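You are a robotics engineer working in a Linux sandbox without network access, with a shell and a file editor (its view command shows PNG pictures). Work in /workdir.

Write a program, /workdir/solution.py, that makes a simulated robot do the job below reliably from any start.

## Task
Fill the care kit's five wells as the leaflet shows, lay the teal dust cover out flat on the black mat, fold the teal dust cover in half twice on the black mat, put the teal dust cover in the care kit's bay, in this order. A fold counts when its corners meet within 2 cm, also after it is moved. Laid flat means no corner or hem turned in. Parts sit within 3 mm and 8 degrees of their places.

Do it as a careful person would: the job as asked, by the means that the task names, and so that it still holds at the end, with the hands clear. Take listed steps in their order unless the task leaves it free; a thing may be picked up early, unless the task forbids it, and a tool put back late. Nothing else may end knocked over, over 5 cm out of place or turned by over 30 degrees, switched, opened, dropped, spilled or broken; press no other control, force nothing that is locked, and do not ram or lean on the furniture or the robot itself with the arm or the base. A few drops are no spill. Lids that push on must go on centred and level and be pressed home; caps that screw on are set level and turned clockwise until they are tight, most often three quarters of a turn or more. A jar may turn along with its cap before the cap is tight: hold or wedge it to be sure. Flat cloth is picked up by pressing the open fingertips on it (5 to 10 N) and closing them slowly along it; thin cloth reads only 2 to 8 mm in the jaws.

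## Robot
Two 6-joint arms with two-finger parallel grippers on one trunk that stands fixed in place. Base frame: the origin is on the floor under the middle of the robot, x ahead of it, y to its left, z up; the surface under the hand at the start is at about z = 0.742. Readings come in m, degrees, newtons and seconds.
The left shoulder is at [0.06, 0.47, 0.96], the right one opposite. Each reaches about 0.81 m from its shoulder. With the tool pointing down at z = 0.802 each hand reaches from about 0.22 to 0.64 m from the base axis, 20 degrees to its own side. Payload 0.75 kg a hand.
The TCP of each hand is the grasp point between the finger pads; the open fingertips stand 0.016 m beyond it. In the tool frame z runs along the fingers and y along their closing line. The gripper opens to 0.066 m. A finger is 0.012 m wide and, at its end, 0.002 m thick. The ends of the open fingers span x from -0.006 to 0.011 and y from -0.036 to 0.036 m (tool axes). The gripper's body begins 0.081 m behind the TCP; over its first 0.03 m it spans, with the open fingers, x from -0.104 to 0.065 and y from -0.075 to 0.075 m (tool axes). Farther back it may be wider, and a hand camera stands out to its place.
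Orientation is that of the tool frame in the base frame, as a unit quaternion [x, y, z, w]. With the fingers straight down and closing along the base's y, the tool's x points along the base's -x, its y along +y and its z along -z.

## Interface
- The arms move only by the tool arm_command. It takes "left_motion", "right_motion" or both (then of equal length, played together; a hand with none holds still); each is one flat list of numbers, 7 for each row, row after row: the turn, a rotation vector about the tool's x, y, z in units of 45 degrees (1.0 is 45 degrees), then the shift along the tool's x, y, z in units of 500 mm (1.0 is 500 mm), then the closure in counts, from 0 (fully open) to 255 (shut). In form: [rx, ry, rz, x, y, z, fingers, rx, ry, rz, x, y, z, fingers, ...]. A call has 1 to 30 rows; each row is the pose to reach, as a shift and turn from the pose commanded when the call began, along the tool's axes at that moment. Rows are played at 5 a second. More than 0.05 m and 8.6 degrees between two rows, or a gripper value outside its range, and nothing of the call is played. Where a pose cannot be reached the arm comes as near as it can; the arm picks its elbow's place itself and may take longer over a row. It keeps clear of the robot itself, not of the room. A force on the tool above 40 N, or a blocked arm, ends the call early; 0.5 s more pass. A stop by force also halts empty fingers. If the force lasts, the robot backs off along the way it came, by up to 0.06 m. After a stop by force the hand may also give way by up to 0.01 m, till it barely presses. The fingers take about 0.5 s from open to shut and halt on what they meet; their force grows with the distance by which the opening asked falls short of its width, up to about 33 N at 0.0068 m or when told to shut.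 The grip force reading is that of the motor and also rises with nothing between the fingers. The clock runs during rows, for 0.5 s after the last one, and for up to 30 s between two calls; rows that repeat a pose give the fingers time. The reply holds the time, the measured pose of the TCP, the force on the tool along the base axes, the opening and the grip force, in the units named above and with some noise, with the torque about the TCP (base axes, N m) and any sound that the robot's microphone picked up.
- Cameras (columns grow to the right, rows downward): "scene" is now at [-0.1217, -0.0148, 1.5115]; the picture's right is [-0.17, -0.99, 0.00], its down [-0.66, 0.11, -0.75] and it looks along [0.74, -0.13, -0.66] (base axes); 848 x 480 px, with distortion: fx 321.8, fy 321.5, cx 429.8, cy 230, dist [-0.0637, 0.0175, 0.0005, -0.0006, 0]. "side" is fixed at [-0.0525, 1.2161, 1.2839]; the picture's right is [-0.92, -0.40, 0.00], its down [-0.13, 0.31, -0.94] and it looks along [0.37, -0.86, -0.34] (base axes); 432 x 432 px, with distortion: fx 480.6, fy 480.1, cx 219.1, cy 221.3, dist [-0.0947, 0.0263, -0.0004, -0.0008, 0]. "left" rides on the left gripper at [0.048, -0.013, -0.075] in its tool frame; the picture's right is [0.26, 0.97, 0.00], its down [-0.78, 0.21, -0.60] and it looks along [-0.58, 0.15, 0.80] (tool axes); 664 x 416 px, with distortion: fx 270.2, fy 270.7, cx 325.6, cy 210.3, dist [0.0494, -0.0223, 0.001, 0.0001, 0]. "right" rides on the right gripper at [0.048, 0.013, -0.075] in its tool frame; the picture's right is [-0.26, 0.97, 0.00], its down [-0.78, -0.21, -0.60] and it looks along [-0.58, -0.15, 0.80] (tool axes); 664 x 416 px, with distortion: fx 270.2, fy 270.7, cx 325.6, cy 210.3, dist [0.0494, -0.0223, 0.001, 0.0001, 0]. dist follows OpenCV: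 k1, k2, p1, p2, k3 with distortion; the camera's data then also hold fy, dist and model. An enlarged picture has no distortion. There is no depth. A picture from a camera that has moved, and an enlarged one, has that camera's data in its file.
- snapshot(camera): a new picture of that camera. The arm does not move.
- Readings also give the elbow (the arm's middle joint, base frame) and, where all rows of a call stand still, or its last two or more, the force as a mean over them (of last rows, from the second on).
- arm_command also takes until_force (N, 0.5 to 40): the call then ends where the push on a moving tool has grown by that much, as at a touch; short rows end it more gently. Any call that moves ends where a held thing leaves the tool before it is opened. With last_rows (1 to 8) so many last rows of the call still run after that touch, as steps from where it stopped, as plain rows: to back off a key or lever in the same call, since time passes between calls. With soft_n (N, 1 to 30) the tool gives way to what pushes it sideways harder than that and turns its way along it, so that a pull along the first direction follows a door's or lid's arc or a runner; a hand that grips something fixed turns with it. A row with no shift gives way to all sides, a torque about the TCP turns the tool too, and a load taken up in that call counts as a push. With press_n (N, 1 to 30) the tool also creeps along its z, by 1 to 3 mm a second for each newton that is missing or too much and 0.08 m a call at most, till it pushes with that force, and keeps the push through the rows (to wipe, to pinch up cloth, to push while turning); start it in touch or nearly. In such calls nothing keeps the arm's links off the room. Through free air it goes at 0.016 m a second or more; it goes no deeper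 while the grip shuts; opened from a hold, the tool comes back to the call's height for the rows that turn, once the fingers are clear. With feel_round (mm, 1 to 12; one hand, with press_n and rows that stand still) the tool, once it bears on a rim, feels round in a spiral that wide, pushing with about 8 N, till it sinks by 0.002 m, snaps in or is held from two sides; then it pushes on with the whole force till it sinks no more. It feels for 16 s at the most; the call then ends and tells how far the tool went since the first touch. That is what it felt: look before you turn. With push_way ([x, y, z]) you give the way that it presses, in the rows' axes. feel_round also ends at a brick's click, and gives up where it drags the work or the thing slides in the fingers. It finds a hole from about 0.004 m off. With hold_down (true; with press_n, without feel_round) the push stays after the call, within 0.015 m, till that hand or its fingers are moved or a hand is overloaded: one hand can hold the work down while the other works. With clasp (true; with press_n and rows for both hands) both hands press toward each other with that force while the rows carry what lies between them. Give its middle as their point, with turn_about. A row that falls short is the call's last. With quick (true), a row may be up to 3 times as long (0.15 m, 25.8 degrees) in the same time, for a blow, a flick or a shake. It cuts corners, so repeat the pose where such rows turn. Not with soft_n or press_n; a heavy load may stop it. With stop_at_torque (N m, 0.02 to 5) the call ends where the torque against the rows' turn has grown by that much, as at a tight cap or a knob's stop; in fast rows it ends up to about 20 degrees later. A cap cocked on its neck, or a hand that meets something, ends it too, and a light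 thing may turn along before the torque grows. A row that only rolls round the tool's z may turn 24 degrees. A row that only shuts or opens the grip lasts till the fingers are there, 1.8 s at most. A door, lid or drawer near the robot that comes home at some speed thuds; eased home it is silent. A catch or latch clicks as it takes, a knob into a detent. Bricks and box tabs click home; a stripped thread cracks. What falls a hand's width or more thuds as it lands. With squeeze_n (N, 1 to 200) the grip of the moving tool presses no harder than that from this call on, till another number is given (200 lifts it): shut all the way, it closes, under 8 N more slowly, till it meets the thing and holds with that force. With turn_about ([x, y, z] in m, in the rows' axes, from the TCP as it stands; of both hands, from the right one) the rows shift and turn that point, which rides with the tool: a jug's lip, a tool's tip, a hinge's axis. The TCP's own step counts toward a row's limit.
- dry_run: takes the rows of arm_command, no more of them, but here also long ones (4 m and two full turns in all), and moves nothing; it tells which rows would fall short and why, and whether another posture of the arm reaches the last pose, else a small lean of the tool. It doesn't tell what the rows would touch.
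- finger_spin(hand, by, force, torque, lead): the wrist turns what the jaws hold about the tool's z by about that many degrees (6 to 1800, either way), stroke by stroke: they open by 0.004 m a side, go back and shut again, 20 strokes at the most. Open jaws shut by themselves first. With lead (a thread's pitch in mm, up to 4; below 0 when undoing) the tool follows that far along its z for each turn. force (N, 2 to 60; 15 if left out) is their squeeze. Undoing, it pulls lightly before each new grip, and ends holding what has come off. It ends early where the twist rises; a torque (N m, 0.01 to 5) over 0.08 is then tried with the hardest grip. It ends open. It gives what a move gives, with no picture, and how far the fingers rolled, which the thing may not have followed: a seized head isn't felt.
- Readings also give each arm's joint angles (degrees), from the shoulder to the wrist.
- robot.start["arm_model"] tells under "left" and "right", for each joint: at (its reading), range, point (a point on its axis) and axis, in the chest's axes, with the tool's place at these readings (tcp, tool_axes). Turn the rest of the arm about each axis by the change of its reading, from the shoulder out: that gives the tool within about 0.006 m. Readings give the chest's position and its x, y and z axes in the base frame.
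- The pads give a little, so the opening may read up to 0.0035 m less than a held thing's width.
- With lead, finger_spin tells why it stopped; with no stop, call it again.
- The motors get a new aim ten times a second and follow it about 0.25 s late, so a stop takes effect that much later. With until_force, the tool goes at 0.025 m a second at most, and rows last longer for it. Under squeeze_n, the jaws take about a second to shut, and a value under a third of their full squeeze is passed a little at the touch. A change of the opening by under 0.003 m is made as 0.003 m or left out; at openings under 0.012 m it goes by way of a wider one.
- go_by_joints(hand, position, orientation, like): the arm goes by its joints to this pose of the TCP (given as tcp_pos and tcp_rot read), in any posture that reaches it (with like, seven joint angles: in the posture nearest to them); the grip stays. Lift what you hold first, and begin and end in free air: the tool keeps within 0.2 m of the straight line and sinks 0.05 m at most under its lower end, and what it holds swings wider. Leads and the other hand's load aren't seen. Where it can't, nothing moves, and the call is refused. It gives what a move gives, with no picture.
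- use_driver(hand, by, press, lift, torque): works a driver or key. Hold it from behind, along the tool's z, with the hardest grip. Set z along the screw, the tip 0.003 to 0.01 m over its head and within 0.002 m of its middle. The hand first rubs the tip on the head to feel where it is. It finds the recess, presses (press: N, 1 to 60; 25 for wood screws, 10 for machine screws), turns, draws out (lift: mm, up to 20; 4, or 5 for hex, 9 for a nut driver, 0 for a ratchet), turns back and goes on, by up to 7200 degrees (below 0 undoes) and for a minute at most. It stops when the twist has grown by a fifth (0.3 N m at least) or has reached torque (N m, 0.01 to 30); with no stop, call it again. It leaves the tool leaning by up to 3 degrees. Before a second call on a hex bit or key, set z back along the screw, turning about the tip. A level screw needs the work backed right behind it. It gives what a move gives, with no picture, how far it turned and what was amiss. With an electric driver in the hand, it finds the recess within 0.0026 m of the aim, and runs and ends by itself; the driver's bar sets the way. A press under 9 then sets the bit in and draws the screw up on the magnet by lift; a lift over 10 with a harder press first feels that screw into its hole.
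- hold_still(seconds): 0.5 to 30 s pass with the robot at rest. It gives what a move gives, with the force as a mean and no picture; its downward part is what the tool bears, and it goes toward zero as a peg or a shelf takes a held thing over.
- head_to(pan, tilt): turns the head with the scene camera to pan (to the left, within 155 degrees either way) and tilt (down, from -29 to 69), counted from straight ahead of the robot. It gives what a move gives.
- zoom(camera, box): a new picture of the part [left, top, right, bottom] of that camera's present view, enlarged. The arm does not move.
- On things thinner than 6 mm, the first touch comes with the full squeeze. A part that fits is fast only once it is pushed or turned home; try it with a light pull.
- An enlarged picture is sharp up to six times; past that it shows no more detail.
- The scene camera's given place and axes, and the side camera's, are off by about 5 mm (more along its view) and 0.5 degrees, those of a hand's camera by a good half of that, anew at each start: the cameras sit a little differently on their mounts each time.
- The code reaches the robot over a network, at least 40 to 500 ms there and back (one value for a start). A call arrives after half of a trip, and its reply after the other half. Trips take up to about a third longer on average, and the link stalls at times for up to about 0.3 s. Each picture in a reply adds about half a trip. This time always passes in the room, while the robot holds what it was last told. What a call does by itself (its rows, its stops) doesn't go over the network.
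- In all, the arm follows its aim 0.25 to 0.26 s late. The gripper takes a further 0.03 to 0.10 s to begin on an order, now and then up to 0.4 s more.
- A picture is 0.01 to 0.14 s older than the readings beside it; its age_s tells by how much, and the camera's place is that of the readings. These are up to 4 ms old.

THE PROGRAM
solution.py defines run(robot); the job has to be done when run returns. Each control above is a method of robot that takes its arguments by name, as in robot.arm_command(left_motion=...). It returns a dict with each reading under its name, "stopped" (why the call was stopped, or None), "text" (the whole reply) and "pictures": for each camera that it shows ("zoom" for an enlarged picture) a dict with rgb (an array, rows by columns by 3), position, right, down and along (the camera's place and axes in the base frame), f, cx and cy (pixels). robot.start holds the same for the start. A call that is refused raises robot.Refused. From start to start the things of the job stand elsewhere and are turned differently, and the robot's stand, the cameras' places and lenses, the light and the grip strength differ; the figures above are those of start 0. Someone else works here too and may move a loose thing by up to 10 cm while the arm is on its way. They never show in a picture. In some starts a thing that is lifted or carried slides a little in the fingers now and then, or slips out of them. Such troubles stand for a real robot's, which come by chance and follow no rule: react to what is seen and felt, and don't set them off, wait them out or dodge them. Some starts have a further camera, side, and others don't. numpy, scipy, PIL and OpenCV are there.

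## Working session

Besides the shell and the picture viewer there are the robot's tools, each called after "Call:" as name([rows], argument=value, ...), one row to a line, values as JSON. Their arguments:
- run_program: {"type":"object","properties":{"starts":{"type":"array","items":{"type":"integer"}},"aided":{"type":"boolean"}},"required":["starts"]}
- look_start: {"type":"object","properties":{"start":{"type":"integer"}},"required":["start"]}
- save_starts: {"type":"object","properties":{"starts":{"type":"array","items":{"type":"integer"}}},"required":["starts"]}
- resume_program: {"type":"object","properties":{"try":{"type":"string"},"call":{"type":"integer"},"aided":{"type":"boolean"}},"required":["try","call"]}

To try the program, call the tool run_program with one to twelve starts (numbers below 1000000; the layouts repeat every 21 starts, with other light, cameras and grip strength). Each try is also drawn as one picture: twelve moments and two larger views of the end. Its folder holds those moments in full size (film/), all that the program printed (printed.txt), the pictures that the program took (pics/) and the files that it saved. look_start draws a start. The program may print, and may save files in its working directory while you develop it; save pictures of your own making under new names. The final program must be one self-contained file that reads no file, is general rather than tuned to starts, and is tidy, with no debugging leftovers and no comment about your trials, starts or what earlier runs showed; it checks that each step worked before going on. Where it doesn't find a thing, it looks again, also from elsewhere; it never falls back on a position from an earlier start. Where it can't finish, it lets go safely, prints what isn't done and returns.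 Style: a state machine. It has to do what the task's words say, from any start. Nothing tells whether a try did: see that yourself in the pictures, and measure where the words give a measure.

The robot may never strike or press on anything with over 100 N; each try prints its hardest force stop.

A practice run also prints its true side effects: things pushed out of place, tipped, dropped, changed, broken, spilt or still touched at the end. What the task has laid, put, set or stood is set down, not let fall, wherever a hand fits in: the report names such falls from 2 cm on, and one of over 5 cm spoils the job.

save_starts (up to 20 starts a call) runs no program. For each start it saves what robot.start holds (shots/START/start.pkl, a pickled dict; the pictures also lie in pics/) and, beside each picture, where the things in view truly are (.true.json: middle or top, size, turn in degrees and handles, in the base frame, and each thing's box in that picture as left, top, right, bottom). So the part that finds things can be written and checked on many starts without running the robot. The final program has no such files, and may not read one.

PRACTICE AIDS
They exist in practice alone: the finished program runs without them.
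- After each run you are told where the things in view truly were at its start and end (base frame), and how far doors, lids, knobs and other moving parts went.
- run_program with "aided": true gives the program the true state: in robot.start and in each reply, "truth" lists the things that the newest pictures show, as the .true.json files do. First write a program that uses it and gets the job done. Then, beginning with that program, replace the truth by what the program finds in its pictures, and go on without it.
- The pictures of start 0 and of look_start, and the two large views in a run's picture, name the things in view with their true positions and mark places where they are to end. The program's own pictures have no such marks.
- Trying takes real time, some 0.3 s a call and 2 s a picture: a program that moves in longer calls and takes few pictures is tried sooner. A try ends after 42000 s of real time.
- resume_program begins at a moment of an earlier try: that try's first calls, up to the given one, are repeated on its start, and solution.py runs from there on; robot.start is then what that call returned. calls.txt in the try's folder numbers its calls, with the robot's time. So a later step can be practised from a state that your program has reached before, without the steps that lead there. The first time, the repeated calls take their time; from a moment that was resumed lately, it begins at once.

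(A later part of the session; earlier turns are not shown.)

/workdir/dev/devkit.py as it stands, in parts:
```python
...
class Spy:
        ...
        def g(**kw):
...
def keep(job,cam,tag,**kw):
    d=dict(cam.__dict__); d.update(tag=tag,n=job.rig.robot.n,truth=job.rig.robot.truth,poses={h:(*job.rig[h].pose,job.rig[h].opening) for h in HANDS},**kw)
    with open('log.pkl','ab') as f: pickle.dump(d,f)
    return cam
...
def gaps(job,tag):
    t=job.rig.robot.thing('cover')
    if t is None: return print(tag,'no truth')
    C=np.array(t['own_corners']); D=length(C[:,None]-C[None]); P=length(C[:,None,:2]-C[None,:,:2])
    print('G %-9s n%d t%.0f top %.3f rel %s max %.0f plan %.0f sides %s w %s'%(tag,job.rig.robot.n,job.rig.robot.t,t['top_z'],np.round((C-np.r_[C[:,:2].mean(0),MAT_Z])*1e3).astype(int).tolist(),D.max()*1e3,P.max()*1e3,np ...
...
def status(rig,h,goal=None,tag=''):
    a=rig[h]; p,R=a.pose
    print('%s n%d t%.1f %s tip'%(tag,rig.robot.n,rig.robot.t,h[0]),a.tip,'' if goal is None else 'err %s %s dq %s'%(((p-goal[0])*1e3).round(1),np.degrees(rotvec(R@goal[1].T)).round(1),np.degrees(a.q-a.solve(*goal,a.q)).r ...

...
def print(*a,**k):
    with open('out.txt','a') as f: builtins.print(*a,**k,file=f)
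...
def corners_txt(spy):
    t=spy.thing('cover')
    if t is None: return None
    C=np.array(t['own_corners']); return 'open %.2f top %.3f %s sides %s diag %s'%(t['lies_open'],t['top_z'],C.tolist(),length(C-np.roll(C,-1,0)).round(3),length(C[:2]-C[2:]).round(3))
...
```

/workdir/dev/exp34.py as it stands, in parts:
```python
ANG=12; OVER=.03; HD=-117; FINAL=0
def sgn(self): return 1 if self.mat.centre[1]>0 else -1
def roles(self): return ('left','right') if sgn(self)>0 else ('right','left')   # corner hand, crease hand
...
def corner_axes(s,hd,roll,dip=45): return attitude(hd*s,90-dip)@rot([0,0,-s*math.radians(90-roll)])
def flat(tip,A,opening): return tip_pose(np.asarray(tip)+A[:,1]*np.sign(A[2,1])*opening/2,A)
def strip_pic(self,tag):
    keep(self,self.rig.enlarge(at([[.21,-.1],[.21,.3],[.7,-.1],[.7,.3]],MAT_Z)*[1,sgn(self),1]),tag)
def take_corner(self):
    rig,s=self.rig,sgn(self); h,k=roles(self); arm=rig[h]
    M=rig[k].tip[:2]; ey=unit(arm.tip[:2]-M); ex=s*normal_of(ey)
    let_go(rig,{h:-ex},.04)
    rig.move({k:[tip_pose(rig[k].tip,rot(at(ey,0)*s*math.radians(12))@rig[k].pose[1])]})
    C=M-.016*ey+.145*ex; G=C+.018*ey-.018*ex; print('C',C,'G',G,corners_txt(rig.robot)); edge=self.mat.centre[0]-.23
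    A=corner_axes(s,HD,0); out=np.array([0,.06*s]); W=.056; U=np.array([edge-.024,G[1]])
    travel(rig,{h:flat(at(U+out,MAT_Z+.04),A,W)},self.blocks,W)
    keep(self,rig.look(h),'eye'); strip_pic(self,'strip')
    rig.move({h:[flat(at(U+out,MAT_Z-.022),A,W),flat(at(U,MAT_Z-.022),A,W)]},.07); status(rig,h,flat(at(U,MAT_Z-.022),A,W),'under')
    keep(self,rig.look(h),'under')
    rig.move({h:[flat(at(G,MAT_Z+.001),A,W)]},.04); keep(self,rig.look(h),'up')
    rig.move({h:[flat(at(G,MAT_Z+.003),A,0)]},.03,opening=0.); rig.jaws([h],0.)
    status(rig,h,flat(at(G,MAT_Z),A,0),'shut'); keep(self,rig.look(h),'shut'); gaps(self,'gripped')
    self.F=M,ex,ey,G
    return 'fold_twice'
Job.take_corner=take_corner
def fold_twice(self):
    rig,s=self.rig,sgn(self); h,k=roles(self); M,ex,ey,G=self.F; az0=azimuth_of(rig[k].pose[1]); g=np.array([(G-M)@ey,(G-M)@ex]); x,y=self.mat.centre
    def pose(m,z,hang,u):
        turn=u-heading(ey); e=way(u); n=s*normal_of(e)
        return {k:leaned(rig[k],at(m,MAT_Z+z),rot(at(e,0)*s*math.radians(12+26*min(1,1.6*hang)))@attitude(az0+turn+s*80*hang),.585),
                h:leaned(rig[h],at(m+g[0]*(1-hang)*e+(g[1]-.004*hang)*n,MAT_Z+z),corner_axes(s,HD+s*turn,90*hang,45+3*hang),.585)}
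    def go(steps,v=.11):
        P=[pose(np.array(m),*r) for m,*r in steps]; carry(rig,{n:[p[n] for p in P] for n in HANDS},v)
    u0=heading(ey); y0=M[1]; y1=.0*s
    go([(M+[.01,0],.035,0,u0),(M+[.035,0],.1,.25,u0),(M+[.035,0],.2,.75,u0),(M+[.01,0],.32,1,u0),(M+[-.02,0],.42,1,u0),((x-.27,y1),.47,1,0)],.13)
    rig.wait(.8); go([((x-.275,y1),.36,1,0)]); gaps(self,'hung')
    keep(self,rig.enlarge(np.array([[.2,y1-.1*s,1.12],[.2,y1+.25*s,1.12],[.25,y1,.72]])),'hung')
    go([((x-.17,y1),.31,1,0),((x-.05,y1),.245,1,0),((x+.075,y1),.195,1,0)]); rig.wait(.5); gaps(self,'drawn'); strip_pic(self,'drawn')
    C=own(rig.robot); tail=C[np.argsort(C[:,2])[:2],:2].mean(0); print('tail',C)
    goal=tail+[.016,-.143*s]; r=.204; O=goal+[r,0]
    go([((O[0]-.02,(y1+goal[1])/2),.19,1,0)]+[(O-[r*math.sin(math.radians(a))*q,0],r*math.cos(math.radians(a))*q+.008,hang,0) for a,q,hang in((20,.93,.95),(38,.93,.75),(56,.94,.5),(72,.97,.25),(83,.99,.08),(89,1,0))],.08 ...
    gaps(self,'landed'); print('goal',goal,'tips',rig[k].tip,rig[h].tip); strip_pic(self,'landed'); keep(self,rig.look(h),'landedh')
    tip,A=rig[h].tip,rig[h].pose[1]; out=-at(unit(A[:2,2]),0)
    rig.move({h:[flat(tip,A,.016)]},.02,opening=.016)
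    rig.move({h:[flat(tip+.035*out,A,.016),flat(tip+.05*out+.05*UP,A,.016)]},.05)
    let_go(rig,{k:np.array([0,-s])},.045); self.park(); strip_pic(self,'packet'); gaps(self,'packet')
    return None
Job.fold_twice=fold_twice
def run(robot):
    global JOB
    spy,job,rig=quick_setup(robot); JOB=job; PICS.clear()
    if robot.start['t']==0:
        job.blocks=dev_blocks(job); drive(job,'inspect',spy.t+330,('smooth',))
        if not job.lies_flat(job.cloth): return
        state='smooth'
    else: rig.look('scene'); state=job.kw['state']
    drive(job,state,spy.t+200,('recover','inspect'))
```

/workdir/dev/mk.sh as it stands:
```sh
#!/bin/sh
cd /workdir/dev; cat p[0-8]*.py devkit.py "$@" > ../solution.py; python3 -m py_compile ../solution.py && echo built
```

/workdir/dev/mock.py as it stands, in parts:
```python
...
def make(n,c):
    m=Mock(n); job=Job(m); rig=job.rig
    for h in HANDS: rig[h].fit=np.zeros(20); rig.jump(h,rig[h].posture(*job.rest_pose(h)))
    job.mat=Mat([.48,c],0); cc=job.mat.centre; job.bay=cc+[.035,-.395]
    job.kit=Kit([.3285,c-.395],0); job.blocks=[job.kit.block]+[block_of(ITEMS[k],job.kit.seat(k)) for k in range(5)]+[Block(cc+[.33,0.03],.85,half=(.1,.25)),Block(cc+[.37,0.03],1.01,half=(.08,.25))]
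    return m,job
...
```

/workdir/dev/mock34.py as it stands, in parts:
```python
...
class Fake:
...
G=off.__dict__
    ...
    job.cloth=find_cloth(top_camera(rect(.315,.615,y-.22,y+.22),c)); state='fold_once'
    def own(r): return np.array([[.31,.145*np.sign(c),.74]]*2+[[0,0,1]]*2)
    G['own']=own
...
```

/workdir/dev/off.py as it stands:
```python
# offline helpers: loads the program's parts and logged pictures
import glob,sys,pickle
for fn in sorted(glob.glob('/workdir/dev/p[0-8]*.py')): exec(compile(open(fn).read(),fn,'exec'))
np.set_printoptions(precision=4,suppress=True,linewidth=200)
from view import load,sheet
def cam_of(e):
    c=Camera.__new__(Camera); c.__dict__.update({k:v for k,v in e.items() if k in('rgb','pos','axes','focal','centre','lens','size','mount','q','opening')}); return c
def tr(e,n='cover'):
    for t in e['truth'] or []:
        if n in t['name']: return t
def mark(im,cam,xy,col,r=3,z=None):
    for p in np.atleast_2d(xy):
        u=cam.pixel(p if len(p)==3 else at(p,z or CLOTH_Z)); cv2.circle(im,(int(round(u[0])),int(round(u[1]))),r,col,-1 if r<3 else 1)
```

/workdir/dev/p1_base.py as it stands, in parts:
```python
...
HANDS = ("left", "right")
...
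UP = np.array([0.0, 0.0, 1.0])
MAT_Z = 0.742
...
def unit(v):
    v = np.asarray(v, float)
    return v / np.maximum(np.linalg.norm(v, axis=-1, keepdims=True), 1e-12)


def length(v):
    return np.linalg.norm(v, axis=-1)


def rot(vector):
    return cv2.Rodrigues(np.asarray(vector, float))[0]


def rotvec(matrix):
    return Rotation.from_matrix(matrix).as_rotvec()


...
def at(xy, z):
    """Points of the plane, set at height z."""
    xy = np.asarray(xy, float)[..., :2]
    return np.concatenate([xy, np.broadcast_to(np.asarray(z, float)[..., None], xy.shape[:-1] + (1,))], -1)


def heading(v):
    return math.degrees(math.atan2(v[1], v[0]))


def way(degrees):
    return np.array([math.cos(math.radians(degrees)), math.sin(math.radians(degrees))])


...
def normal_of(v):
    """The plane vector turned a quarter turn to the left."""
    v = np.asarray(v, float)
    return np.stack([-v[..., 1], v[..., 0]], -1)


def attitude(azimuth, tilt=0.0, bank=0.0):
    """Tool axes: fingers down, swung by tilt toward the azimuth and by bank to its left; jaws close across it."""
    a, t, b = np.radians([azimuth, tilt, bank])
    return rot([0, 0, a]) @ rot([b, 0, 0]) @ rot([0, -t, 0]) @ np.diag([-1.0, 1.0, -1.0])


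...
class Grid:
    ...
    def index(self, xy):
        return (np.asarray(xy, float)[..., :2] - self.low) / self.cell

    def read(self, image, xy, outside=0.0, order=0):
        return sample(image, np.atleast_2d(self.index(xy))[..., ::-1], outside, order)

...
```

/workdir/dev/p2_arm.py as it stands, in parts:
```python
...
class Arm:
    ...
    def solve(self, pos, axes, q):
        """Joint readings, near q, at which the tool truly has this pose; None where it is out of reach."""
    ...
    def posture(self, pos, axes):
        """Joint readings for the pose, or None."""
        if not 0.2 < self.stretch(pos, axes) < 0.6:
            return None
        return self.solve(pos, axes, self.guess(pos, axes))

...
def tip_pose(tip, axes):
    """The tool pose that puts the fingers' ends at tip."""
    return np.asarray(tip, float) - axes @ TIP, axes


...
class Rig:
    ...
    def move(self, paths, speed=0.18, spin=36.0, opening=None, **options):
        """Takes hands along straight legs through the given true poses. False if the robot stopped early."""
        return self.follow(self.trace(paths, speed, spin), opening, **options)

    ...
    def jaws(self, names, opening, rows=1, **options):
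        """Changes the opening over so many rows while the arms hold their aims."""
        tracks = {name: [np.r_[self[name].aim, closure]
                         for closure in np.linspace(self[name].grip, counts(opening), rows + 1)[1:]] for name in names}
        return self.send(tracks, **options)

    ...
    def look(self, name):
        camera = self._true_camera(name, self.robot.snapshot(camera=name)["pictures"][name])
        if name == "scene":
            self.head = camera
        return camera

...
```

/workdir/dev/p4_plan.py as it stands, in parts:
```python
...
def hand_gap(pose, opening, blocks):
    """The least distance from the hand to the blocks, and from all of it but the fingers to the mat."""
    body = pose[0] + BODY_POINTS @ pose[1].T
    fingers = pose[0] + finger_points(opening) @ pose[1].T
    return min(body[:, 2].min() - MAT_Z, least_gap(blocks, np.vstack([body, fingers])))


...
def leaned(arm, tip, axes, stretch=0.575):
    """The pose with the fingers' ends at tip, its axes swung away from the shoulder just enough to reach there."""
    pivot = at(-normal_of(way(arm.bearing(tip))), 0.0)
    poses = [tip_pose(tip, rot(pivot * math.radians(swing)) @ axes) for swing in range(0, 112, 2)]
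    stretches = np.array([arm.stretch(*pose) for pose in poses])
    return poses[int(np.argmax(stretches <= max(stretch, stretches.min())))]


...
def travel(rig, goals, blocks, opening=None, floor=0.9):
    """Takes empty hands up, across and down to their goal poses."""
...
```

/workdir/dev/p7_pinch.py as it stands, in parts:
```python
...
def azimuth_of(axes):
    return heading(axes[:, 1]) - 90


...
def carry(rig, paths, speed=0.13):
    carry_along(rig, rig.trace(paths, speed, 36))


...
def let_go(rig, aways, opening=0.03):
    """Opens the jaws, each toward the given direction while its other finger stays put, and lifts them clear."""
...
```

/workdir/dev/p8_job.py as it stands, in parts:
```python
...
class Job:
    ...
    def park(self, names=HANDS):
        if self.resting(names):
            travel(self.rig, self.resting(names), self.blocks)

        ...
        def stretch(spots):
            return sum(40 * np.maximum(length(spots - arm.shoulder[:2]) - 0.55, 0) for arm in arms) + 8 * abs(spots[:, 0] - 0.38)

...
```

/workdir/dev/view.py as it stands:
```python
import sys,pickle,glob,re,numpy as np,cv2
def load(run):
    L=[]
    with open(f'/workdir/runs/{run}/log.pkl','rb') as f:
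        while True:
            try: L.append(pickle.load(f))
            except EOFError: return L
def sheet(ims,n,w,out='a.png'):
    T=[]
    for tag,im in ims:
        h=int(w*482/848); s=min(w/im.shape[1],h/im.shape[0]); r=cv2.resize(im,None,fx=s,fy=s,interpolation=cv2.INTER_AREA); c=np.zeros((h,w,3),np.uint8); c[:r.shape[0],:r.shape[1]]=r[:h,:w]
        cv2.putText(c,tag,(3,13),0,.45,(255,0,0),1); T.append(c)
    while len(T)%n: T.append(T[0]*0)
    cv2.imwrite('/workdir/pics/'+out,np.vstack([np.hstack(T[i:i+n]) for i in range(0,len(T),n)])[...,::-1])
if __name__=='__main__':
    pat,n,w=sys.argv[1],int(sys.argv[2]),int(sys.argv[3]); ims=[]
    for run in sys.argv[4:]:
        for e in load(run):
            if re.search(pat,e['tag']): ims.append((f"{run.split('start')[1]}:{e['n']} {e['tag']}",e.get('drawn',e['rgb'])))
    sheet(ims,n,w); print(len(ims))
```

```bash
cd /workdir/dev; python3 - <<'E'
s=open('exp34.py').read()
a=s.index('def take_corner'); b=s.index('def run(')
new='''def take_corner(self):
    rig,s=self.rig,sgn(self); h,k=roles(self); arm=rig[h]
    M=rig[k].tip[:2]; ey=unit(arm.tip[:2]-M); ex=s*normal_of(ey)
    let_go(rig,{h:-ex},.04)
    C=M-.016*ey+.145*ex; G=C+.019*ey-.02*ex; print('C',C,'G',G,corners_txt(rig.robot)); edge=self.mat.centre[0]-.23
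    rig.move({k:[tip_pose(rig[k].tip,rot(at(ey,0)*s*math.radians(12))@rig[k].pose[1])]})
    A=corner_axes(s,HD,0,DIP); out=np.array([0,.055*s]); W=.05; U=np.array([edge-.023,G[1]]); low=MAT_Z-.014
    travel(rig,{h:flat(at(U+out,MAT_Z+.03),A,W)},self.blocks,W)
    keep(self,rig.look(h),'eye'); strip_pic(self,'strip')
    rig.move({h:[flat(at(U+out,low),A,W),flat(at(U,low),A,W)]},.05); status(rig,h,flat(at(U,low),A,W),'under')
    keep(self,rig.look(h),'under')
    rig.move({h:[flat(at((U+G)/2,MAT_Z-.003),A,W),flat(at(G,MAT_Z+.002),A,W)]},.04)
    rig.move({h:[flat(at(G,MAT_Z+.004),A,0)]},.03,opening=0.); rig.jaws([h],0.)
    status(rig,h,flat(at(G,MAT_Z),A,0),'shut'); keep(self,rig.look(h),'shut'); gaps(self,'gripped')
    self.F=M,ex,ey,G
    return 'fold_twice'
Job.take_corner=take_corner
def fold_twice(self):
    rig,s=self.rig,sgn(self); h,k=roles(self); M,ex,ey,G=self.F; az0=azimuth_of(rig[k].pose[1]); g=np.array([(G-M)@ey,(G-M)@ex]); x,y=self.mat.centre
    def pose(m,z,turn,e,zk=0):
        n=s*normal_of(e); lean=np.interp(turn,[0,.5,1],[12,35,12])
        return {k:leaned(rig[k],at(m,MAT_Z+z+zk),rot(at(e,0)*s*math.radians(lean))@attitude(az0-s*YAW*min(1,1.25*turn)),.585),
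                h:leaned(rig[h],at(m+g[0]*(1-2*turn)*e+(g[1]-.003*math.sin(turn*math.pi))*n,MAT_Z+z),corner_axes(s,HD+(HD1-HD)*turn,180*turn,DIP+(45-DIP)*turn),.585)}
    def go(steps,v=.1):
        P=[pose(*r) for r in steps]; carry(rig,{n:[p[n] for p in P] for n in HANDS},v)
    side=-.02*ex
    go([(M+.01*ey,.035,.03,ey),(M+.02*ey+side/2,.11,.2,ey),(M+.012*ey+side,LIFT,.36,ey)])
    gaps(self,'lifted'); go([(M+.04*ey+side,LIFT-.02,.42,ey)]); gaps(self,'drawn'); strip_pic(self,'drawn'); [keep(self,rig.look(n),'drawn'+n[0]) for n in HANDS]
    C=own(rig.robot); tail=C[np.argsort(C[:,2])[:2],:2].mean(0); print('tail',C)
    e=unit(tail-.145*ex-(M+side)); n=s*normal_of(e)
    goal=tail-.016*e-.145*n; r=.204; O=goal-r*e; print('e',heading(e),'O',O,'goal',goal)
    go([(O+r*math.sin(math.radians(a))*q*e,r*math.cos(math.radians(a))*q+.009,.5+a/178,e,.012*a/89) for a,q in((10,.92),(35,.93),(55,.94),(72,.96),(83,.99),(89,1))],.085)
    gaps(self,'landed'); print('goal',goal,'tips',rig[k].tip,rig[h].tip); strip_pic(self,'landed'); keep(self,rig.look(h),'landedh')
    tip,A=rig[h].tip,rig[h].pose[1]; out=-at(unit(A[:2,2]),0)
    rig.move({h:[flat(tip,A,.016)]},.02,opening=.016); gaps(self,'opened')
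    rig.move({h:[flat(tip+.035*out,A,.016),flat(tip+.05*out+.05*UP,A,.016)]},.05); gaps(self,'drawn out')
    let_go(rig,{k:-n},.04); self.park(); strip_pic(self,'packet'); gaps(self,'packet')
    return None
Job.fold_twice=fold_twice
'''
s=s[:a]+new+s[b:]
s=s.replace('ANG=12; OVER=.03; HD=-117; FINAL=0','ANG=12; OVER=.03; HD=-106; HD1=-58; DIP=50; YAW=108; LIFT=.22')
open('exp36.py','w').write(s)
E
sed -i 's/\[\[.31,.145\*np.sign(c),.74\]\]/[[.515,.205*np.sign(c),.74]]/' mock34.py; python3 mock34.py exp36.py "(.12,.07,-.08,-.18)"
```

```text
===== 0.12
      b at 0 94
   fold_once t30 gap 10 between 100 deck 0.021 right 88 left dq4 0.01 q5 0.36 q6 1.92 q4 0.02 lean 44 right dq4 0.05 q5 0.84 q6 1.12 q4 0.11 lean 38
C [0.2182 0.1517] G [0.241  0.1361] None
      b at 42 51
   take_corner t46 gap 12 between 13 deck 0.006 left 40 left dq4 0.14 q5 0.36 q6 1.17 q4 1.68 lean 48 right dq4 0.10 q5 0.78 q6 0.96 q4 0.19 lean 12
tail [[0.515 0.205 0.74 ]
 [0.515 0.205 0.74 ]
 [0.    0.    1.   ]
 [0.    0.    1.   ]]
e 14.098871911477314 O [0.3369 0.0108] goal [0.5348 0.0605]
===== 0.07
      b at 0 95
   fold_once t30 gap 10 between 100 deck 0.021 right 89 left dq4 0.01 q5 0.36 q6 2.03 q4 0.02 lean 44 right dq4 0.05 q5 0.84 q6 1.12 q4 0.12 lean 38
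C [0.2182 0.1517] G [0.241  0.1361] None
      b at 42 51
   take_corner t47 gap 12 between 13 deck 0.006 left 40 left dq4 0.14 q5 0.36 q6 1.17 q4 1.68 lean 48 right dq4 0.10 q5 0.78 q6 0.96 q4 0.19 lean 12
tail [[0.515 0.205 0.74 ]
 [0.515 0.205 0.74 ]
 [0.    0.    1.   ]
 [0.    0.    1.   ]]
e 14.098869732034 O [0.3369 0.0108] goal [0.5348 0.0605]
===== -0.08
      b at 0 95
   fold_once t30 gap 10 between 100 deck 0.021 left 89 left dq4 0.05 q5 0.84 q6 1.12 q4 0.12 lean 38 right dq4 0.01 q5 0.36 q6 2.02 q4 0.02 lean 44
C [ 0.2182 -0.1517] G [ 0.241  -0.1361] None
      b at 42 51
   take_corner t47 gap 12 between 13 deck 0.006 right 40 left dq4 0.10 q5 0.78 q6 0.96 q4 0.18 lean 12 right dq4 0.14 q5 0.36 q6 1.17 q4 1.68 lean 48
tail [[ 0.515 -0.205  0.74 ]
 [ 0.515 -0.205  0.74 ]
 [ 0.     0.     1.   ]
 [ 0.     0.     1.   ]]
e -14.099121775845795 O [ 0.3369 -0.0108] goal [ 0.5348 -0.0605]
===== -0.18
      b at 0 94
   fold_once t30 gap 10 between 100 deck 0.021 left 88 left dq4 0.05 q5 0.84 q6 1.12 q4 0.14 lean 38 right dq4 0.01 q5 0.36 q6 1.81 q4 0.01 lean 44
C [ 0.2182 -0.1517] G [ 0.241  -0.1361] None
      b at 42 51
   take_corner t46 gap 12 between 13 deck 0.006 right 40 left dq4 0.10 q5 0.78 q6 0.96 q4 0.18 lean 12 right dq4 0.14 q5 0.36 q6 1.17 q4 1.68 lean 48
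tail [[ 0.515 -0.205  0.74 ]
 [ 0.515 -0.205  0.74 ]
 [ 0.     0.     1.   ]
 [ 0.     0.     1.   ]]
e -14.099127004639884 O [ 0.3369 -0.0108] goal [ 0.5348 -0.0605]Traceback (most recent call last):
  File "<string>", line 65, in fold_twice
  File "<string>", line 58, in go
  File "/workdir/dev/p7_pinch.py", line 172, in carry
    carry_along(rig, rig.trace(paths, speed, 36))
                     ~~~~~~~~~^^^^^^^^^^^^^^^^^^
  File "/workdir/dev/p2_arm.py", line 249, in trace
    raise Trouble(f"the {name} hand cannot reach {np.round(pose[0], 3)}")
off.Trouble: the left hand cannot reach [0.468 0.181 0.842]
Traceback (most recent call last):
  File "<string>", line 65, in fold_twice
  File "<string>", line 58, in go
  File "/workdir/dev/p7_pinch.py", line 172, in carry
    carry_along(rig, rig.trace(paths, speed, 36))
                     ~~~~~~~~~^^^^^^^^^^^^^^^^^^
  File "/workdir/dev/p2_arm.py", line 249, in trace
    raise Trouble(f"the {name} hand cannot reach {np.round(pose[0], 3)}")
off.Trouble: the left hand cannot reach [0.468 0.181 0.842]
Traceback (most recent call last):
  File "<string>", line 65, in fold_twice
  File "<string>", line 58, in go
  File "/workdir/dev/p7_pinch.py", line 172, in carry
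    carry_along(rig, rig.trace(paths, speed, 36))
                     ~~~~~~~~~^^^^^^^^^^^^^^^^^^
  File "/workdir/dev/p2_arm.py", line 249, in trace
    raise Trouble(f"the {name} hand cannot reach {np.round(pose[0], 3)}")
off.Trouble: the right hand cannot reach [ 0.468 -0.181  0.842]
Traceback (most recent call last):
  File "<string>", line 65, in fold_twice
  File "<string>", line 58, in go
  File "/workdir/dev/p7_pinch.py", line 172, in carry
    carry_along(rig, rig.trace(paths, speed, 36))
                     ~~~~~~~~~^^^^^^^^^^^^^^^^^^
  File "/workdir/dev/p2_arm.py", line 249, in trace
    raise Trouble(f"the {name} hand cannot reach {np.round(pose[0], 3)}")
off.Trouble: the right hand cannot reach [ 0.468 -0.181  0.842]
```

```bash
cd /workdir/dev; cat > e5.py <<'E'
from mock import *
m,job=make(0,.12); arm=job.rig['left']; print(np.degrees(arm.limits))
def corner_axes(s,hd,roll,dip=45): return attitude(hd*s,90-dip)@rot([0,0,-s*math.radians(90-roll)])
for HD1,D1 in((-58,45),(-70,45),(-58,55),(-80,45),(-70,55)):
  q=arm.posture(*tip_pose([.24,.136,.745],corner_axes(1,-106,0,50))); print(HD1,D1)
  for t in np.linspace(0,1,21):
    x=np.interp(t,[0,.2,.36,.42,.56,.7,.81,.9,.97,1],[.24,.26,.25,.28,.34,.41,.46,.49,.5,.5]); z=np.interp(t,[0,.2,.36,.42,.56,.7,.81,.9,.97,1],[0,.11,.22,.2,.19,.165,.12,.07,.03,.01])
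    P=tip_pose([x,.136+.24*(x-.24),.745+z],corner_axes(1,-106+(HD1+106)*t,180*t,50+(D1-50)*t)); q2=arm.solve(*P,q)
    if q2 is None: print('fail',t,arm.stretch(*P)); break
    q=q2
    if round(t*20)%2==0: print('  %.2f'%t,np.degrees(q).round(),'%.3f'%arm.stretch(*P))
E
python3 e5.py
```

```text
[[-175.  175.]
 [-104.   70.]
 [   2.  178.]
 [-175.  175.]
 [-105.  126.]
 [-175.  175.]]
-58 45
  0.00 [ 42.  29. 131.  91.  35. -58.] 0.316
  0.10 [ 42.  18. 133.  82.  34. -60.] 0.294
  0.20 [ 41.   7. 133.  70.  35. -60.] 0.295
  0.30 [ 44.  -5. 131.  55.  37. -53.] 0.303
  0.40 [ 42.  -8. 129.  49.  38. -61.] 0.315
  0.50 [ 37.  -4. 127.  53.  37. -83.] 0.324
  0.60 [  32.    1.  123.   56.   36. -105.] 0.338
  0.70 [  27.    8.  119.   59.   35. -127.] 0.357
  0.80 [  23.   17.  115.   68.   31. -154.] 0.372
fail 0.9 0.3854052026730601
-70 45
  0.00 [ 42.  29. 131.  91.  35. -58.] 0.316
  0.10 [ 41.  18. 133.  80.  35. -60.] 0.297
  0.20 [ 40.   8. 132.  68.  37. -60.] 0.300
  0.30 [ 42.  -4. 130.  55.  40. -56.] 0.309
  0.40 [ 41.  -7. 127.  50.  42. -66.] 0.322
  0.50 [ 35.  -2. 124.  53.  43. -89.] 0.334
  0.60 [  29.    4.  120.   55.   43. -111.] 0.351
  0.70 [  25.   11.  115.   57.   43. -132.] 0.373
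  0.80 [  21.   20.  111.   63.   40. -158.] 0.391
fail 0.9 0.4061619460015579
-58 55
  0.00 [ 42.  29. 131.  91.  35. -58.] 0.316
  0.10 [ 42.  18. 133.  80.  34. -58.] 0.296
  0.20 [ 42.   7. 132.  66.  34. -55.] 0.299
  0.30 [ 45.  -5. 129.  48.  37. -45.] 0.311
  0.40 [ 44.  -8. 126.  41.  40. -52.] 0.327
  0.50 [ 39.  -3. 123.  42.  39. -72.] 0.338
  0.60 [ 34.   2. 119.  42.  38. -91.] 0.355
  0.70 [  29.    9.  114.   43.   37. -110.] 0.376
  0.80 [  26.   17.  110.   46.   33. -131.] 0.393
  0.90 [  24.   27.  107.   53.   27. -155.] 0.406
fail 1.0 0.4164974111778452
-80 45
  0.00 [ 42.  29. 131.  91.  35. -58.] 0.316
  0.10 [ 41.  18. 132.  79.  36. -60.] 0.299
  0.20 [ 40.   9. 131.  67.  39. -61.] 0.304
  0.30 [ 42.  -3. 129.  54.  43. -59.] 0.315
  0.40 [ 40.  -5. 125.  51.  46. -70.] 0.329
  0.50 [ 33.   0. 122.  53.  47. -93.] 0.344
  0.60 [  28.    6.  118.   54.   48. -115.] 0.363
  0.70 [  23.   13.  112.   55.   49. -136.] 0.388
  0.80 [  19.   23.  106.   59.   48. -160.] 0.409
fail 0.8500000000000001 0.4171060095199387
-70 55
  0.00 [ 42.  29. 131.  91.  35. -58.] 0.316
  0.10 [ 42.  18. 132.  78.  34. -58.] 0.298
  0.20 [ 41.   8. 131.  64.  36. -55.] 0.304
  0.30 [ 44.  -4. 128.  49.  40. -49.] 0.317
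  0.40 [ 42.  -6. 124.  43.  43. -58.] 0.334
  0.50 [ 37.  -1. 121.  43.  43. -79.] 0.347
  0.60 [ 32.   4. 117.  44.  44. -99.] 0.366
  0.70 [  27.   11.  111.   44.   43. -118.] 0.389
  0.80 [  24.   20.  107.   47.   40. -140.] 0.408
  0.90 [  22.   29.  103.   51.   36. -164.] 0.423
fail 0.9500000000000001 0.42477113112414777
```

```bash
cd /workdir/dev; cat > e5.py <<'E'
from mock import *
m,job=make(0,.12); arm=job.rig['left']
def corner_axes(s,hd,roll,dip=45): return attitude(hd*s,90-dip)@rot([0,0,-s*math.radians(90-roll)])
Aflat=corner_axes(1,-106,0,0); n=at(way(102),0); res=[]
for HD1 in range(-110,-9,10):
 for D1 in(35,45,55,65,75):
  for R1 in(120,135,150,165,180,195):
    q=arm.posture(*tip_pose([.24,.136,.745],corner_axes(1,-106,0,50))); m5=9
    for t in np.linspace(0,1,13):
        x=np.interp(t,[0,.2,.36,.42,.56,.7,.81,.9,.97,1],[.24,.26,.25,.28,.34,.41,.46,.49,.5,.5]); z=np.interp(t,[0,.2,.36,.42,.56,.7,.81,.9,.97,1],[0,.11,.22,.2,.19,.165,.12,.07,.03,.01])
        P=tip_pose([x,.136+.24*(x-.24),.745+z],corner_axes(1,-106+(HD1+106)*t,R1*t,50+(D1-50)*t)); q=arm.solve(*P,q)
        if q is None: break
        m5=min(m5,q[4])
    if q is None or abs(q[5])>2.9 or m5<.25: continue
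    rel=rot(-n*math.pi)@P[1]@Aflat.T
    res.append((np.degrees(length(rotvec(rel))),HD1,D1,R1,np.degrees(q[3:]).round(),round(hand_gap(P,.02,[]),3)))
for r in sorted(res,key=lambda r:r[0])[:14]: print(r)
E
python3 e5.py
```

```text
(np.float64(60.34349501935407), -70, 55, 150, array([  60.,   29., -160.]), np.float64(0.037))
(np.float64(60.47571136725856), -60, 55, 150, array([  66.,   22., -156.]), np.float64(0.037))
(np.float64(61.69755571983417), -80, 55, 150, array([  55.,   37., -163.]), np.float64(0.037))
(np.float64(64.99999999999999), -50, 65, 180, array([  25.,   22., -133.]), np.float64(0.069))
(np.float64(65.68129494599222), -60, 65, 180, array([  31.,   27., -150.]), np.float64(0.069))
(np.float64(65.68129494599222), -40, 65, 180, array([  13.,   19., -111.]), np.float64(0.069))
(np.float64(65.90820462989065), -60, 65, 165, array([  31.,   27., -134.]), np.float64(0.064))
(np.float64(65.90820462989066), -40, 65, 195, array([  13.,   19., -126.]), np.float64(0.059))
(np.float64(66.19857862554409), -70, 55, 135, array([  60.,   30., -144.]), np.float64(0.037))
(np.float64(66.28740914850813), -80, 55, 135, array([  55.,   37., -148.]), np.float64(0.037))
(np.float64(66.52299465573032), -50, 65, 165, array([  25.,   22., -118.]), np.float64(0.064))
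(np.float64(66.52299465573033), -50, 65, 195, array([  25.,   22., -148.]), np.float64(0.059))
(np.float64(66.63263728882914), -70, 65, 165, array([  34.,   32., -147.]), np.float64(0.064))
(np.float64(66.63263728882917), -30, 65, 195, array([ -4.,  18., -99.]), np.float64(0.059))
```

```bash
cd /workdir/dev; sed -i 's/HD1=-58;/HD1=-55; DIP1=62; ROLL=172;/; s/180\*turn,DIP+(45-DIP)\*turn/ROLL*turn,DIP+(DIP1-DIP)*turn/' exp36.py; python3 mock34.py exp36.py "(.12,-.18)" 2>&1 | tail -22; ./mk.sh exp36.py
```

```text
tail [[0.515 0.205 0.74 ]
 [0.515 0.205 0.74 ]
 [0.    0.    1.   ]
 [0.    0.    1.   ]]
e 14.098871911477314 O [0.3369 0.0108] goal [0.5348 0.0605]
goal [0.5348 0.0605] tips [0.5348 0.0605 0.7665] [0.5014 0.181  0.7545]
      b at 0 91
   fold_twice t72 gap 7 between 33 deck 0.028 left 0 left dq4 0.10 q5 0.35 q6 2.54 q4 1.50 lean 40 right dq4 0.05 q5 0.47 q6 2.26 q4 0.55 lean 46
===== -0.18
      b at 0 94
   fold_once t30 gap 10 between 100 deck 0.021 left 88 left dq4 0.05 q5 0.84 q6 1.12 q4 0.14 lean 38 right dq4 0.01 q5 0.36 q6 1.81 q4 0.01 lean 44
C [ 0.2182 -0.1517] G [ 0.241  -0.1361] None
      b at 42 51
   take_corner t46 gap 12 between 13 deck 0.006 right 40 left dq4 0.10 q5 0.78 q6 0.96 q4 0.18 lean 12 right dq4 0.14 q5 0.36 q6 1.17 q4 1.68 lean 48
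tail [[ 0.515 -0.205  0.74 ]
 [ 0.515 -0.205  0.74 ]
 [ 0.     0.     1.   ]
 [ 0.     0.     1.   ]]
e -14.099127004639884 O [ 0.3369 -0.0108] goal [ 0.5348 -0.0605]
goal [ 0.5348 -0.0605] tips [ 0.5348 -0.0605  0.7665] [ 0.5014 -0.181   0.7545]
      b at 0 91
   fold_twice t72 gap 7 between 33 deck 0.028 right 0 left dq4 0.05 q5 0.47 q6 2.26 q4 0.55 lean 46 right dq4 0.10 q5 0.35 q6 2.54 q4 1.50 lean 40
built
```

Call:
resume_program(try="064_start11", call=38, aided=true)

```text
start 11: the program ran to its end; ended at 180 s after 50 calls; force stops 0; side effects: none; picture: runs/070_start11/film.png
truly, at the start (base frame, m): small grease tub middle [0.707, 0.328, 0.764], turned -119.0 degrees; oil dropper bottle middle [0.485, 0.231, 0.789], turned -80.0 degrees; spare tap tube middle [0.289, 0.318, 0.784], turned -93.0 degrees; push grease gun middle [0.511, 0.304, 0.789], turned 8.0 degrees; fuse vial middle [0.359, 0.369, 0.768], turned -63.0 degrees; teal dust cover middle [0.508, -0.102, 0.765], its own corners [[0.541, -0.051, 0.743], [0.619, -0.117, 0.745], [0.497, -0.064, 0.794], [0.35, -0.084, 0.743]], 20% lying open; black mat top [0.48, -0.08, 0.742], turned -90.0 degrees; care kit's bay top [0.515, -0.475, 0.744], turned -90.0 degrees
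truly, at the end (base frame, m): small grease tub middle [0.707, 0.328, 0.764], turned -119.0 degrees; oil dropper bottle middle [0.485, 0.231, 0.789], turned -80.0 degrees; spare tap tube middle [0.289, 0.318, 0.784], turned -93.0 degrees; push grease gun middle [0.511, 0.304, 0.789], turned 8.0 degrees; fuse vial middle [0.359, 0.369, 0.768], turned -63.0 degrees; teal dust cover middle [0.482, -0.126, 0.749], its own corners [[0.489, -0.181, 0.751], [0.486, -0.174, 0.752], [0.535, -0.209, 0.755], [0.522, -0.214, 0.754]], 23% lying open; black mat top [0.48, -0.08, 0.742], turned -90.0 degrees; care kit's bay top [0.515, -0.475, 0.744], turned -90.0 degrees; care kit case middle [0.482, -0.475, 0.757], turned -90.0 degrees
```

```bash
cd /workdir/dev; cat ../runs/070*/out.txt | tail -32 | cut -c1-220; python3 view.py 'strip|eye|under|shut|drawn|landed|packet' 4 480 070_start11
```

```text
  PINCH left cost 0.47 [0.4907 0.1433] w 0.052 az -92 tilt 0 (1, 1) 0
  PINCH right cost 2.21 [ 0.4761 -0.2603] w 0.052 az -92 tilt 0 (1, 1) 0
  down off [ 1.2 -0.4 -0.6] n49 t110.8 l tip [0.4919 0.1428 0.7424]  F [-7.2  5.6  9.1] w 0.0522 bank 0.15 tilt -0.24
  down off [0.2 0.5 0.5] n49 t110.8 r tip [ 0.4763 -0.2598  0.7435]  F [-11.8  -5.7   9.3] w 0.0507 bank -0.01 tilt 0.07
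   [stopped] 50 stopped in row 5 (left hand): the held thing left the tool; the commanded pose is now the measured one
  shut off [-0.4 -0.5 -0.5] n51 t116.4 l tip [0.4903 0.1427 0.7425]  F [13.1 -9.9  4.6] w 0.0022 bank 0.05 tilt -0.07
  shut off [-1.1  0.8  1.1] n51 t116.4 r tip [ 0.4749 -0.2595  0.7441]  F [-2.5 -0.8  6.8] w 0.0029 bank -0.25 tilt -0.06
  lift off [-2.1  1.7 -4.6] n53 t118.8 l tip [0.4885 0.1451 0.7734]  F [-2.4  1.9 -8.4] w 0.0022 bank -0.37 tilt 0.44
  lift off [-0.5 -0.9 -3.2] n53 t118.8 r tip [ 0.4755 -0.2612  0.7748]  F [ 1.   0.8 -9.2] w 0.0022 bank -0.40 tilt -0.31
G ridge     n53 t119 top 0.789 rel [[141, 209, 1], [-129, 221, 3], [-131, -217, 2], [119, -212, 8]] max 505 plan 505 sides [270 438 250 422] w [2.2, 2.2]
G half      n55 t120 top 0.854 rel [[94, 208, 1], [-84, 219, 1], [-95, -218, 1], [85, -210, 2]] max 466 plan 466 sides [178 437 180 418] w [2.2, 2.2]
G hanging   n57 t128 top 0.929 rel [[-209, 35, 34], [-215, 19, 39], [218, -34, 39], [206, -20, 35]] max 436 plan 436 sides [ 18 436  19 419] w [2.2, 2.2]
G laid      n58 t132 top 0.761 rel [[-212, 46, -10], [-210, 39, -4], [220, -39, 6], [202, -46, 5]] max 441 plan 440 sides [ 10 436  18 425] w [2.2, 2.2]
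== STATE take_corner 58 t 132
C [ 0.2211 -0.1507] G [ 0.244  -0.1353] open 0.50 top 0.762 [[0.226, -0.142, 0.731], [0.227, -0.149, 0.738], [0.655, -0.227, 0.747], [0.64, -0.234, 0.747]] sides [0.01  0.435 0.017 0.424] diag [0.438 0.422]
under n67 t146.8 r tip [ 0.2258 -0.1171  0.7437] err [ 0.5 -0.2 -0.4] [ 0.1 -0.1 -0.1] dq [-0.07  0.08  0.05  0.37  0.01 -0.39] F [-4.8 -6.9  7.6] w 0.0494 bank 40.04 tilt -0.08
shut n71 t150.9 r tip [ 0.243  -0.1321  0.7476] err [-1.   3.   5.5] [ 0.6 -0.2  0.1] dq [ 0.37 -0.87  0.14  0.06  0.22  0.36] F [-0.1  6.7  6.5] w 0.0022 bank 40.55 tilt -0.32
G gripped   n72 t151 top 0.771 rel [[-209, 46, 13], [-207, 43, 21], [215, -41, 6], [201, -48, 7]] max 433 plan 433 sides [  9 430  16 420] w [2.2, 2.2]
== STATE fold_twice 72 t 151
G lifted    n73 t154 top 0.992 rel [[-139, 42, 220], [-141, 39, 229], [147, -39, 15], [134, -44, 12]] max 367 plan 298 sides [ 10 367  14 354] w [2.2, 2.2]
G drawn     n74 t156 top 0.974 rel [[-125, 40, 202], [-127, 37, 210], [132, -36, 14], [119, -41, 12]] max 333 plan 269 sides [  9 333  14 320] w [2.2, 2.2]
tail [[ 0.279 -0.133  0.944]
 [ 0.277 -0.136  0.952]
 [ 0.535 -0.209  0.756]
 [ 0.522 -0.214  0.754]]
e -14.974156297529612 O [ 0.3534 -0.0146] goal [ 0.5505 -0.0673]
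G landed    n78 t161 top 0.791 rel [[-4, 10, 26], [-7, 4, 31], [13, -6, 13], [0, -10, 12]] max 29 plan 23 sides [ 8 29 14 25] w [2.2, 2.4]
goal [ 0.5505 -0.0673] tips [ 0.5428 -0.0727  0.7654] [ 0.5161 -0.1819  0.7584]
G opened    n81 t163 top 0.797 rel [[-7, 9, 30], [-24, 24, 21], [21, -14, 14], [8, -19, 12]] max 59 plan 59 sides [24 59 14 37] w [2.2, 15.8]
G drawn out n82 t166 top 0.786 rel [[-17, 11, 11], [-22, 23, 8], [27, -14, 14], [13, -19, 13]] max 62 plan 61 sides [13 62 15 42] w [2.2, 15.8]
G packet    n89 t180 top 0.789 rel [[-19, 13, 9], [-22, 20, 10], [27, -15, 13], [14, -20, 12]] max 60 plan 60 sides [ 8 60 14 47] w [39.6, 15.8]
== END None 89 180.0
10
```

View /workdir/pics/a.png

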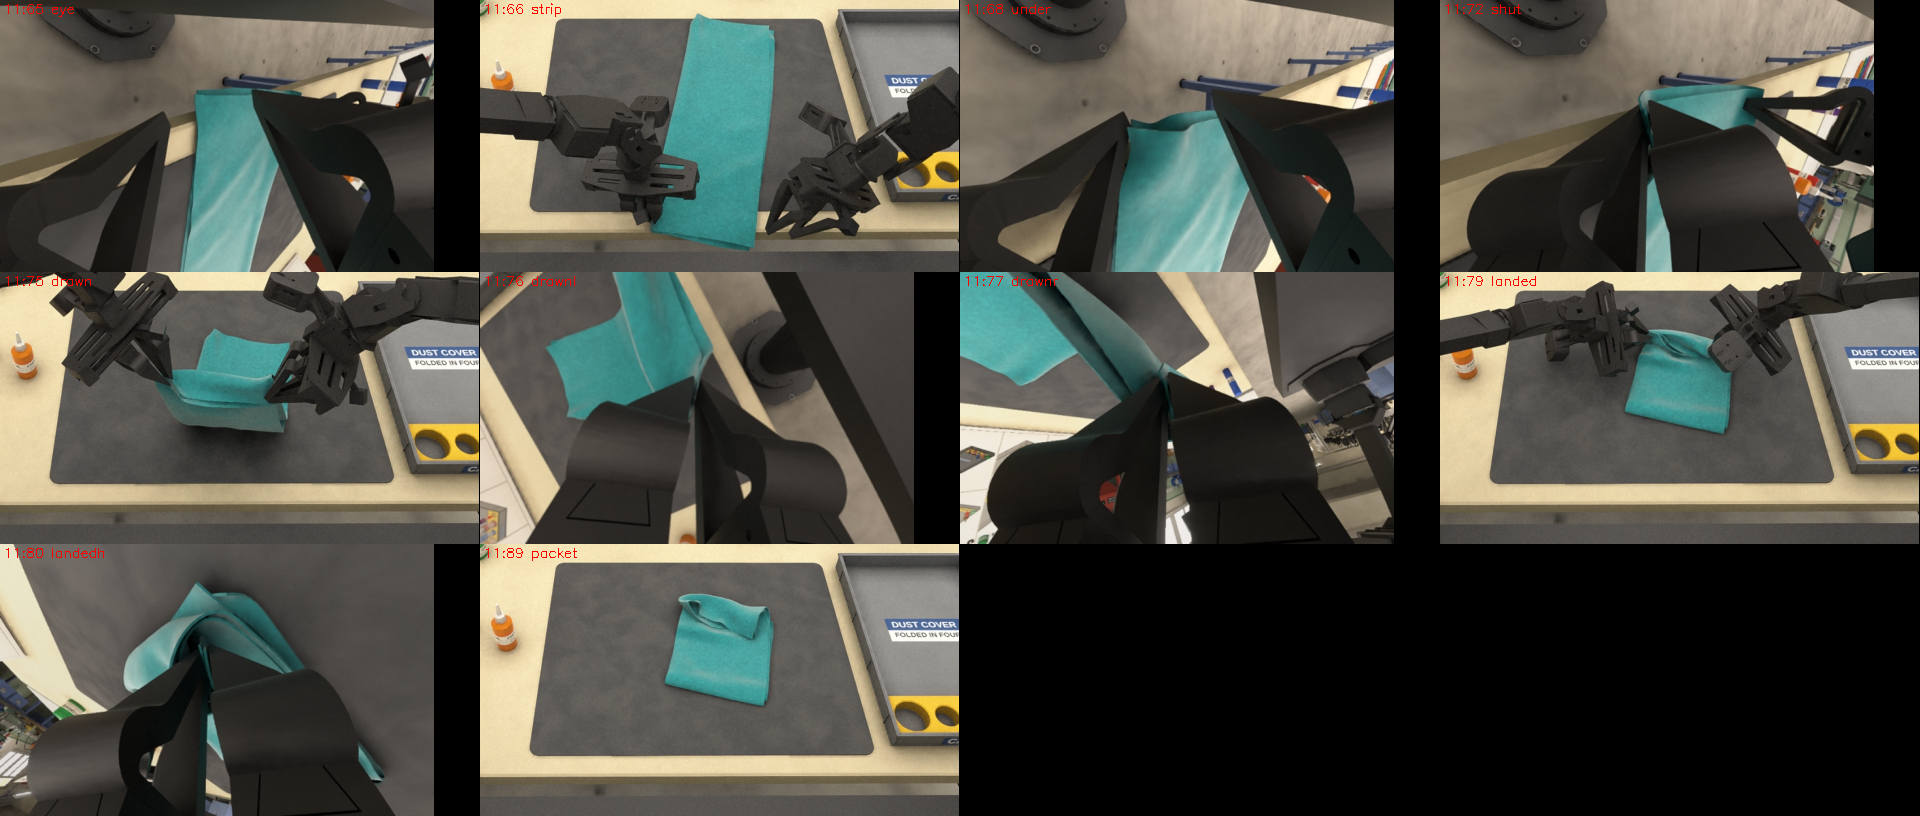

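```bash
cd /workdir/dev; cat crop.py | head -20; python3 view.py 'drawn$|landed|packet' 2 900 070_start11
```

```text
# crop.py tagregex runs... : corner crops
import view,cv2,numpy as np,sys,re
rows=[]
for r in sys.argv[2:]:
  for e in [e for e in view.load(r) if re.search(sys.argv[1],'%s#%d'%(e['tag'],e['n']))]:
    C=np.array([t for t in e['truth'] if 'cover' in t['name']][0]['own_corners']); im=e['rgb']; row=[]
    for c in C:
        v=(c-e['pos'])@e['axes']; u=v[:2]/v[2]*e['focal']+e['centre']
        p=cv2.getRectSubPix(im,(110,90),tuple(map(float,u))); p=cv2.resize(p,(385,315),interpolation=cv2.INTER_CUBIC); p=np.clip((p.astype(float))*1.4,0,255).astype('uint8')
        cv2.putText(p,'%s z%d'%(r[4:],(c[2]-.742)*1e3),(5,20),0,.6,(255,0,0),2); row.append(p)
    rows.append(np.hstack(row))
cv2.imwrite('/workdir/pics/a.png',np.vstack(rows)[...,::-1])
4
```

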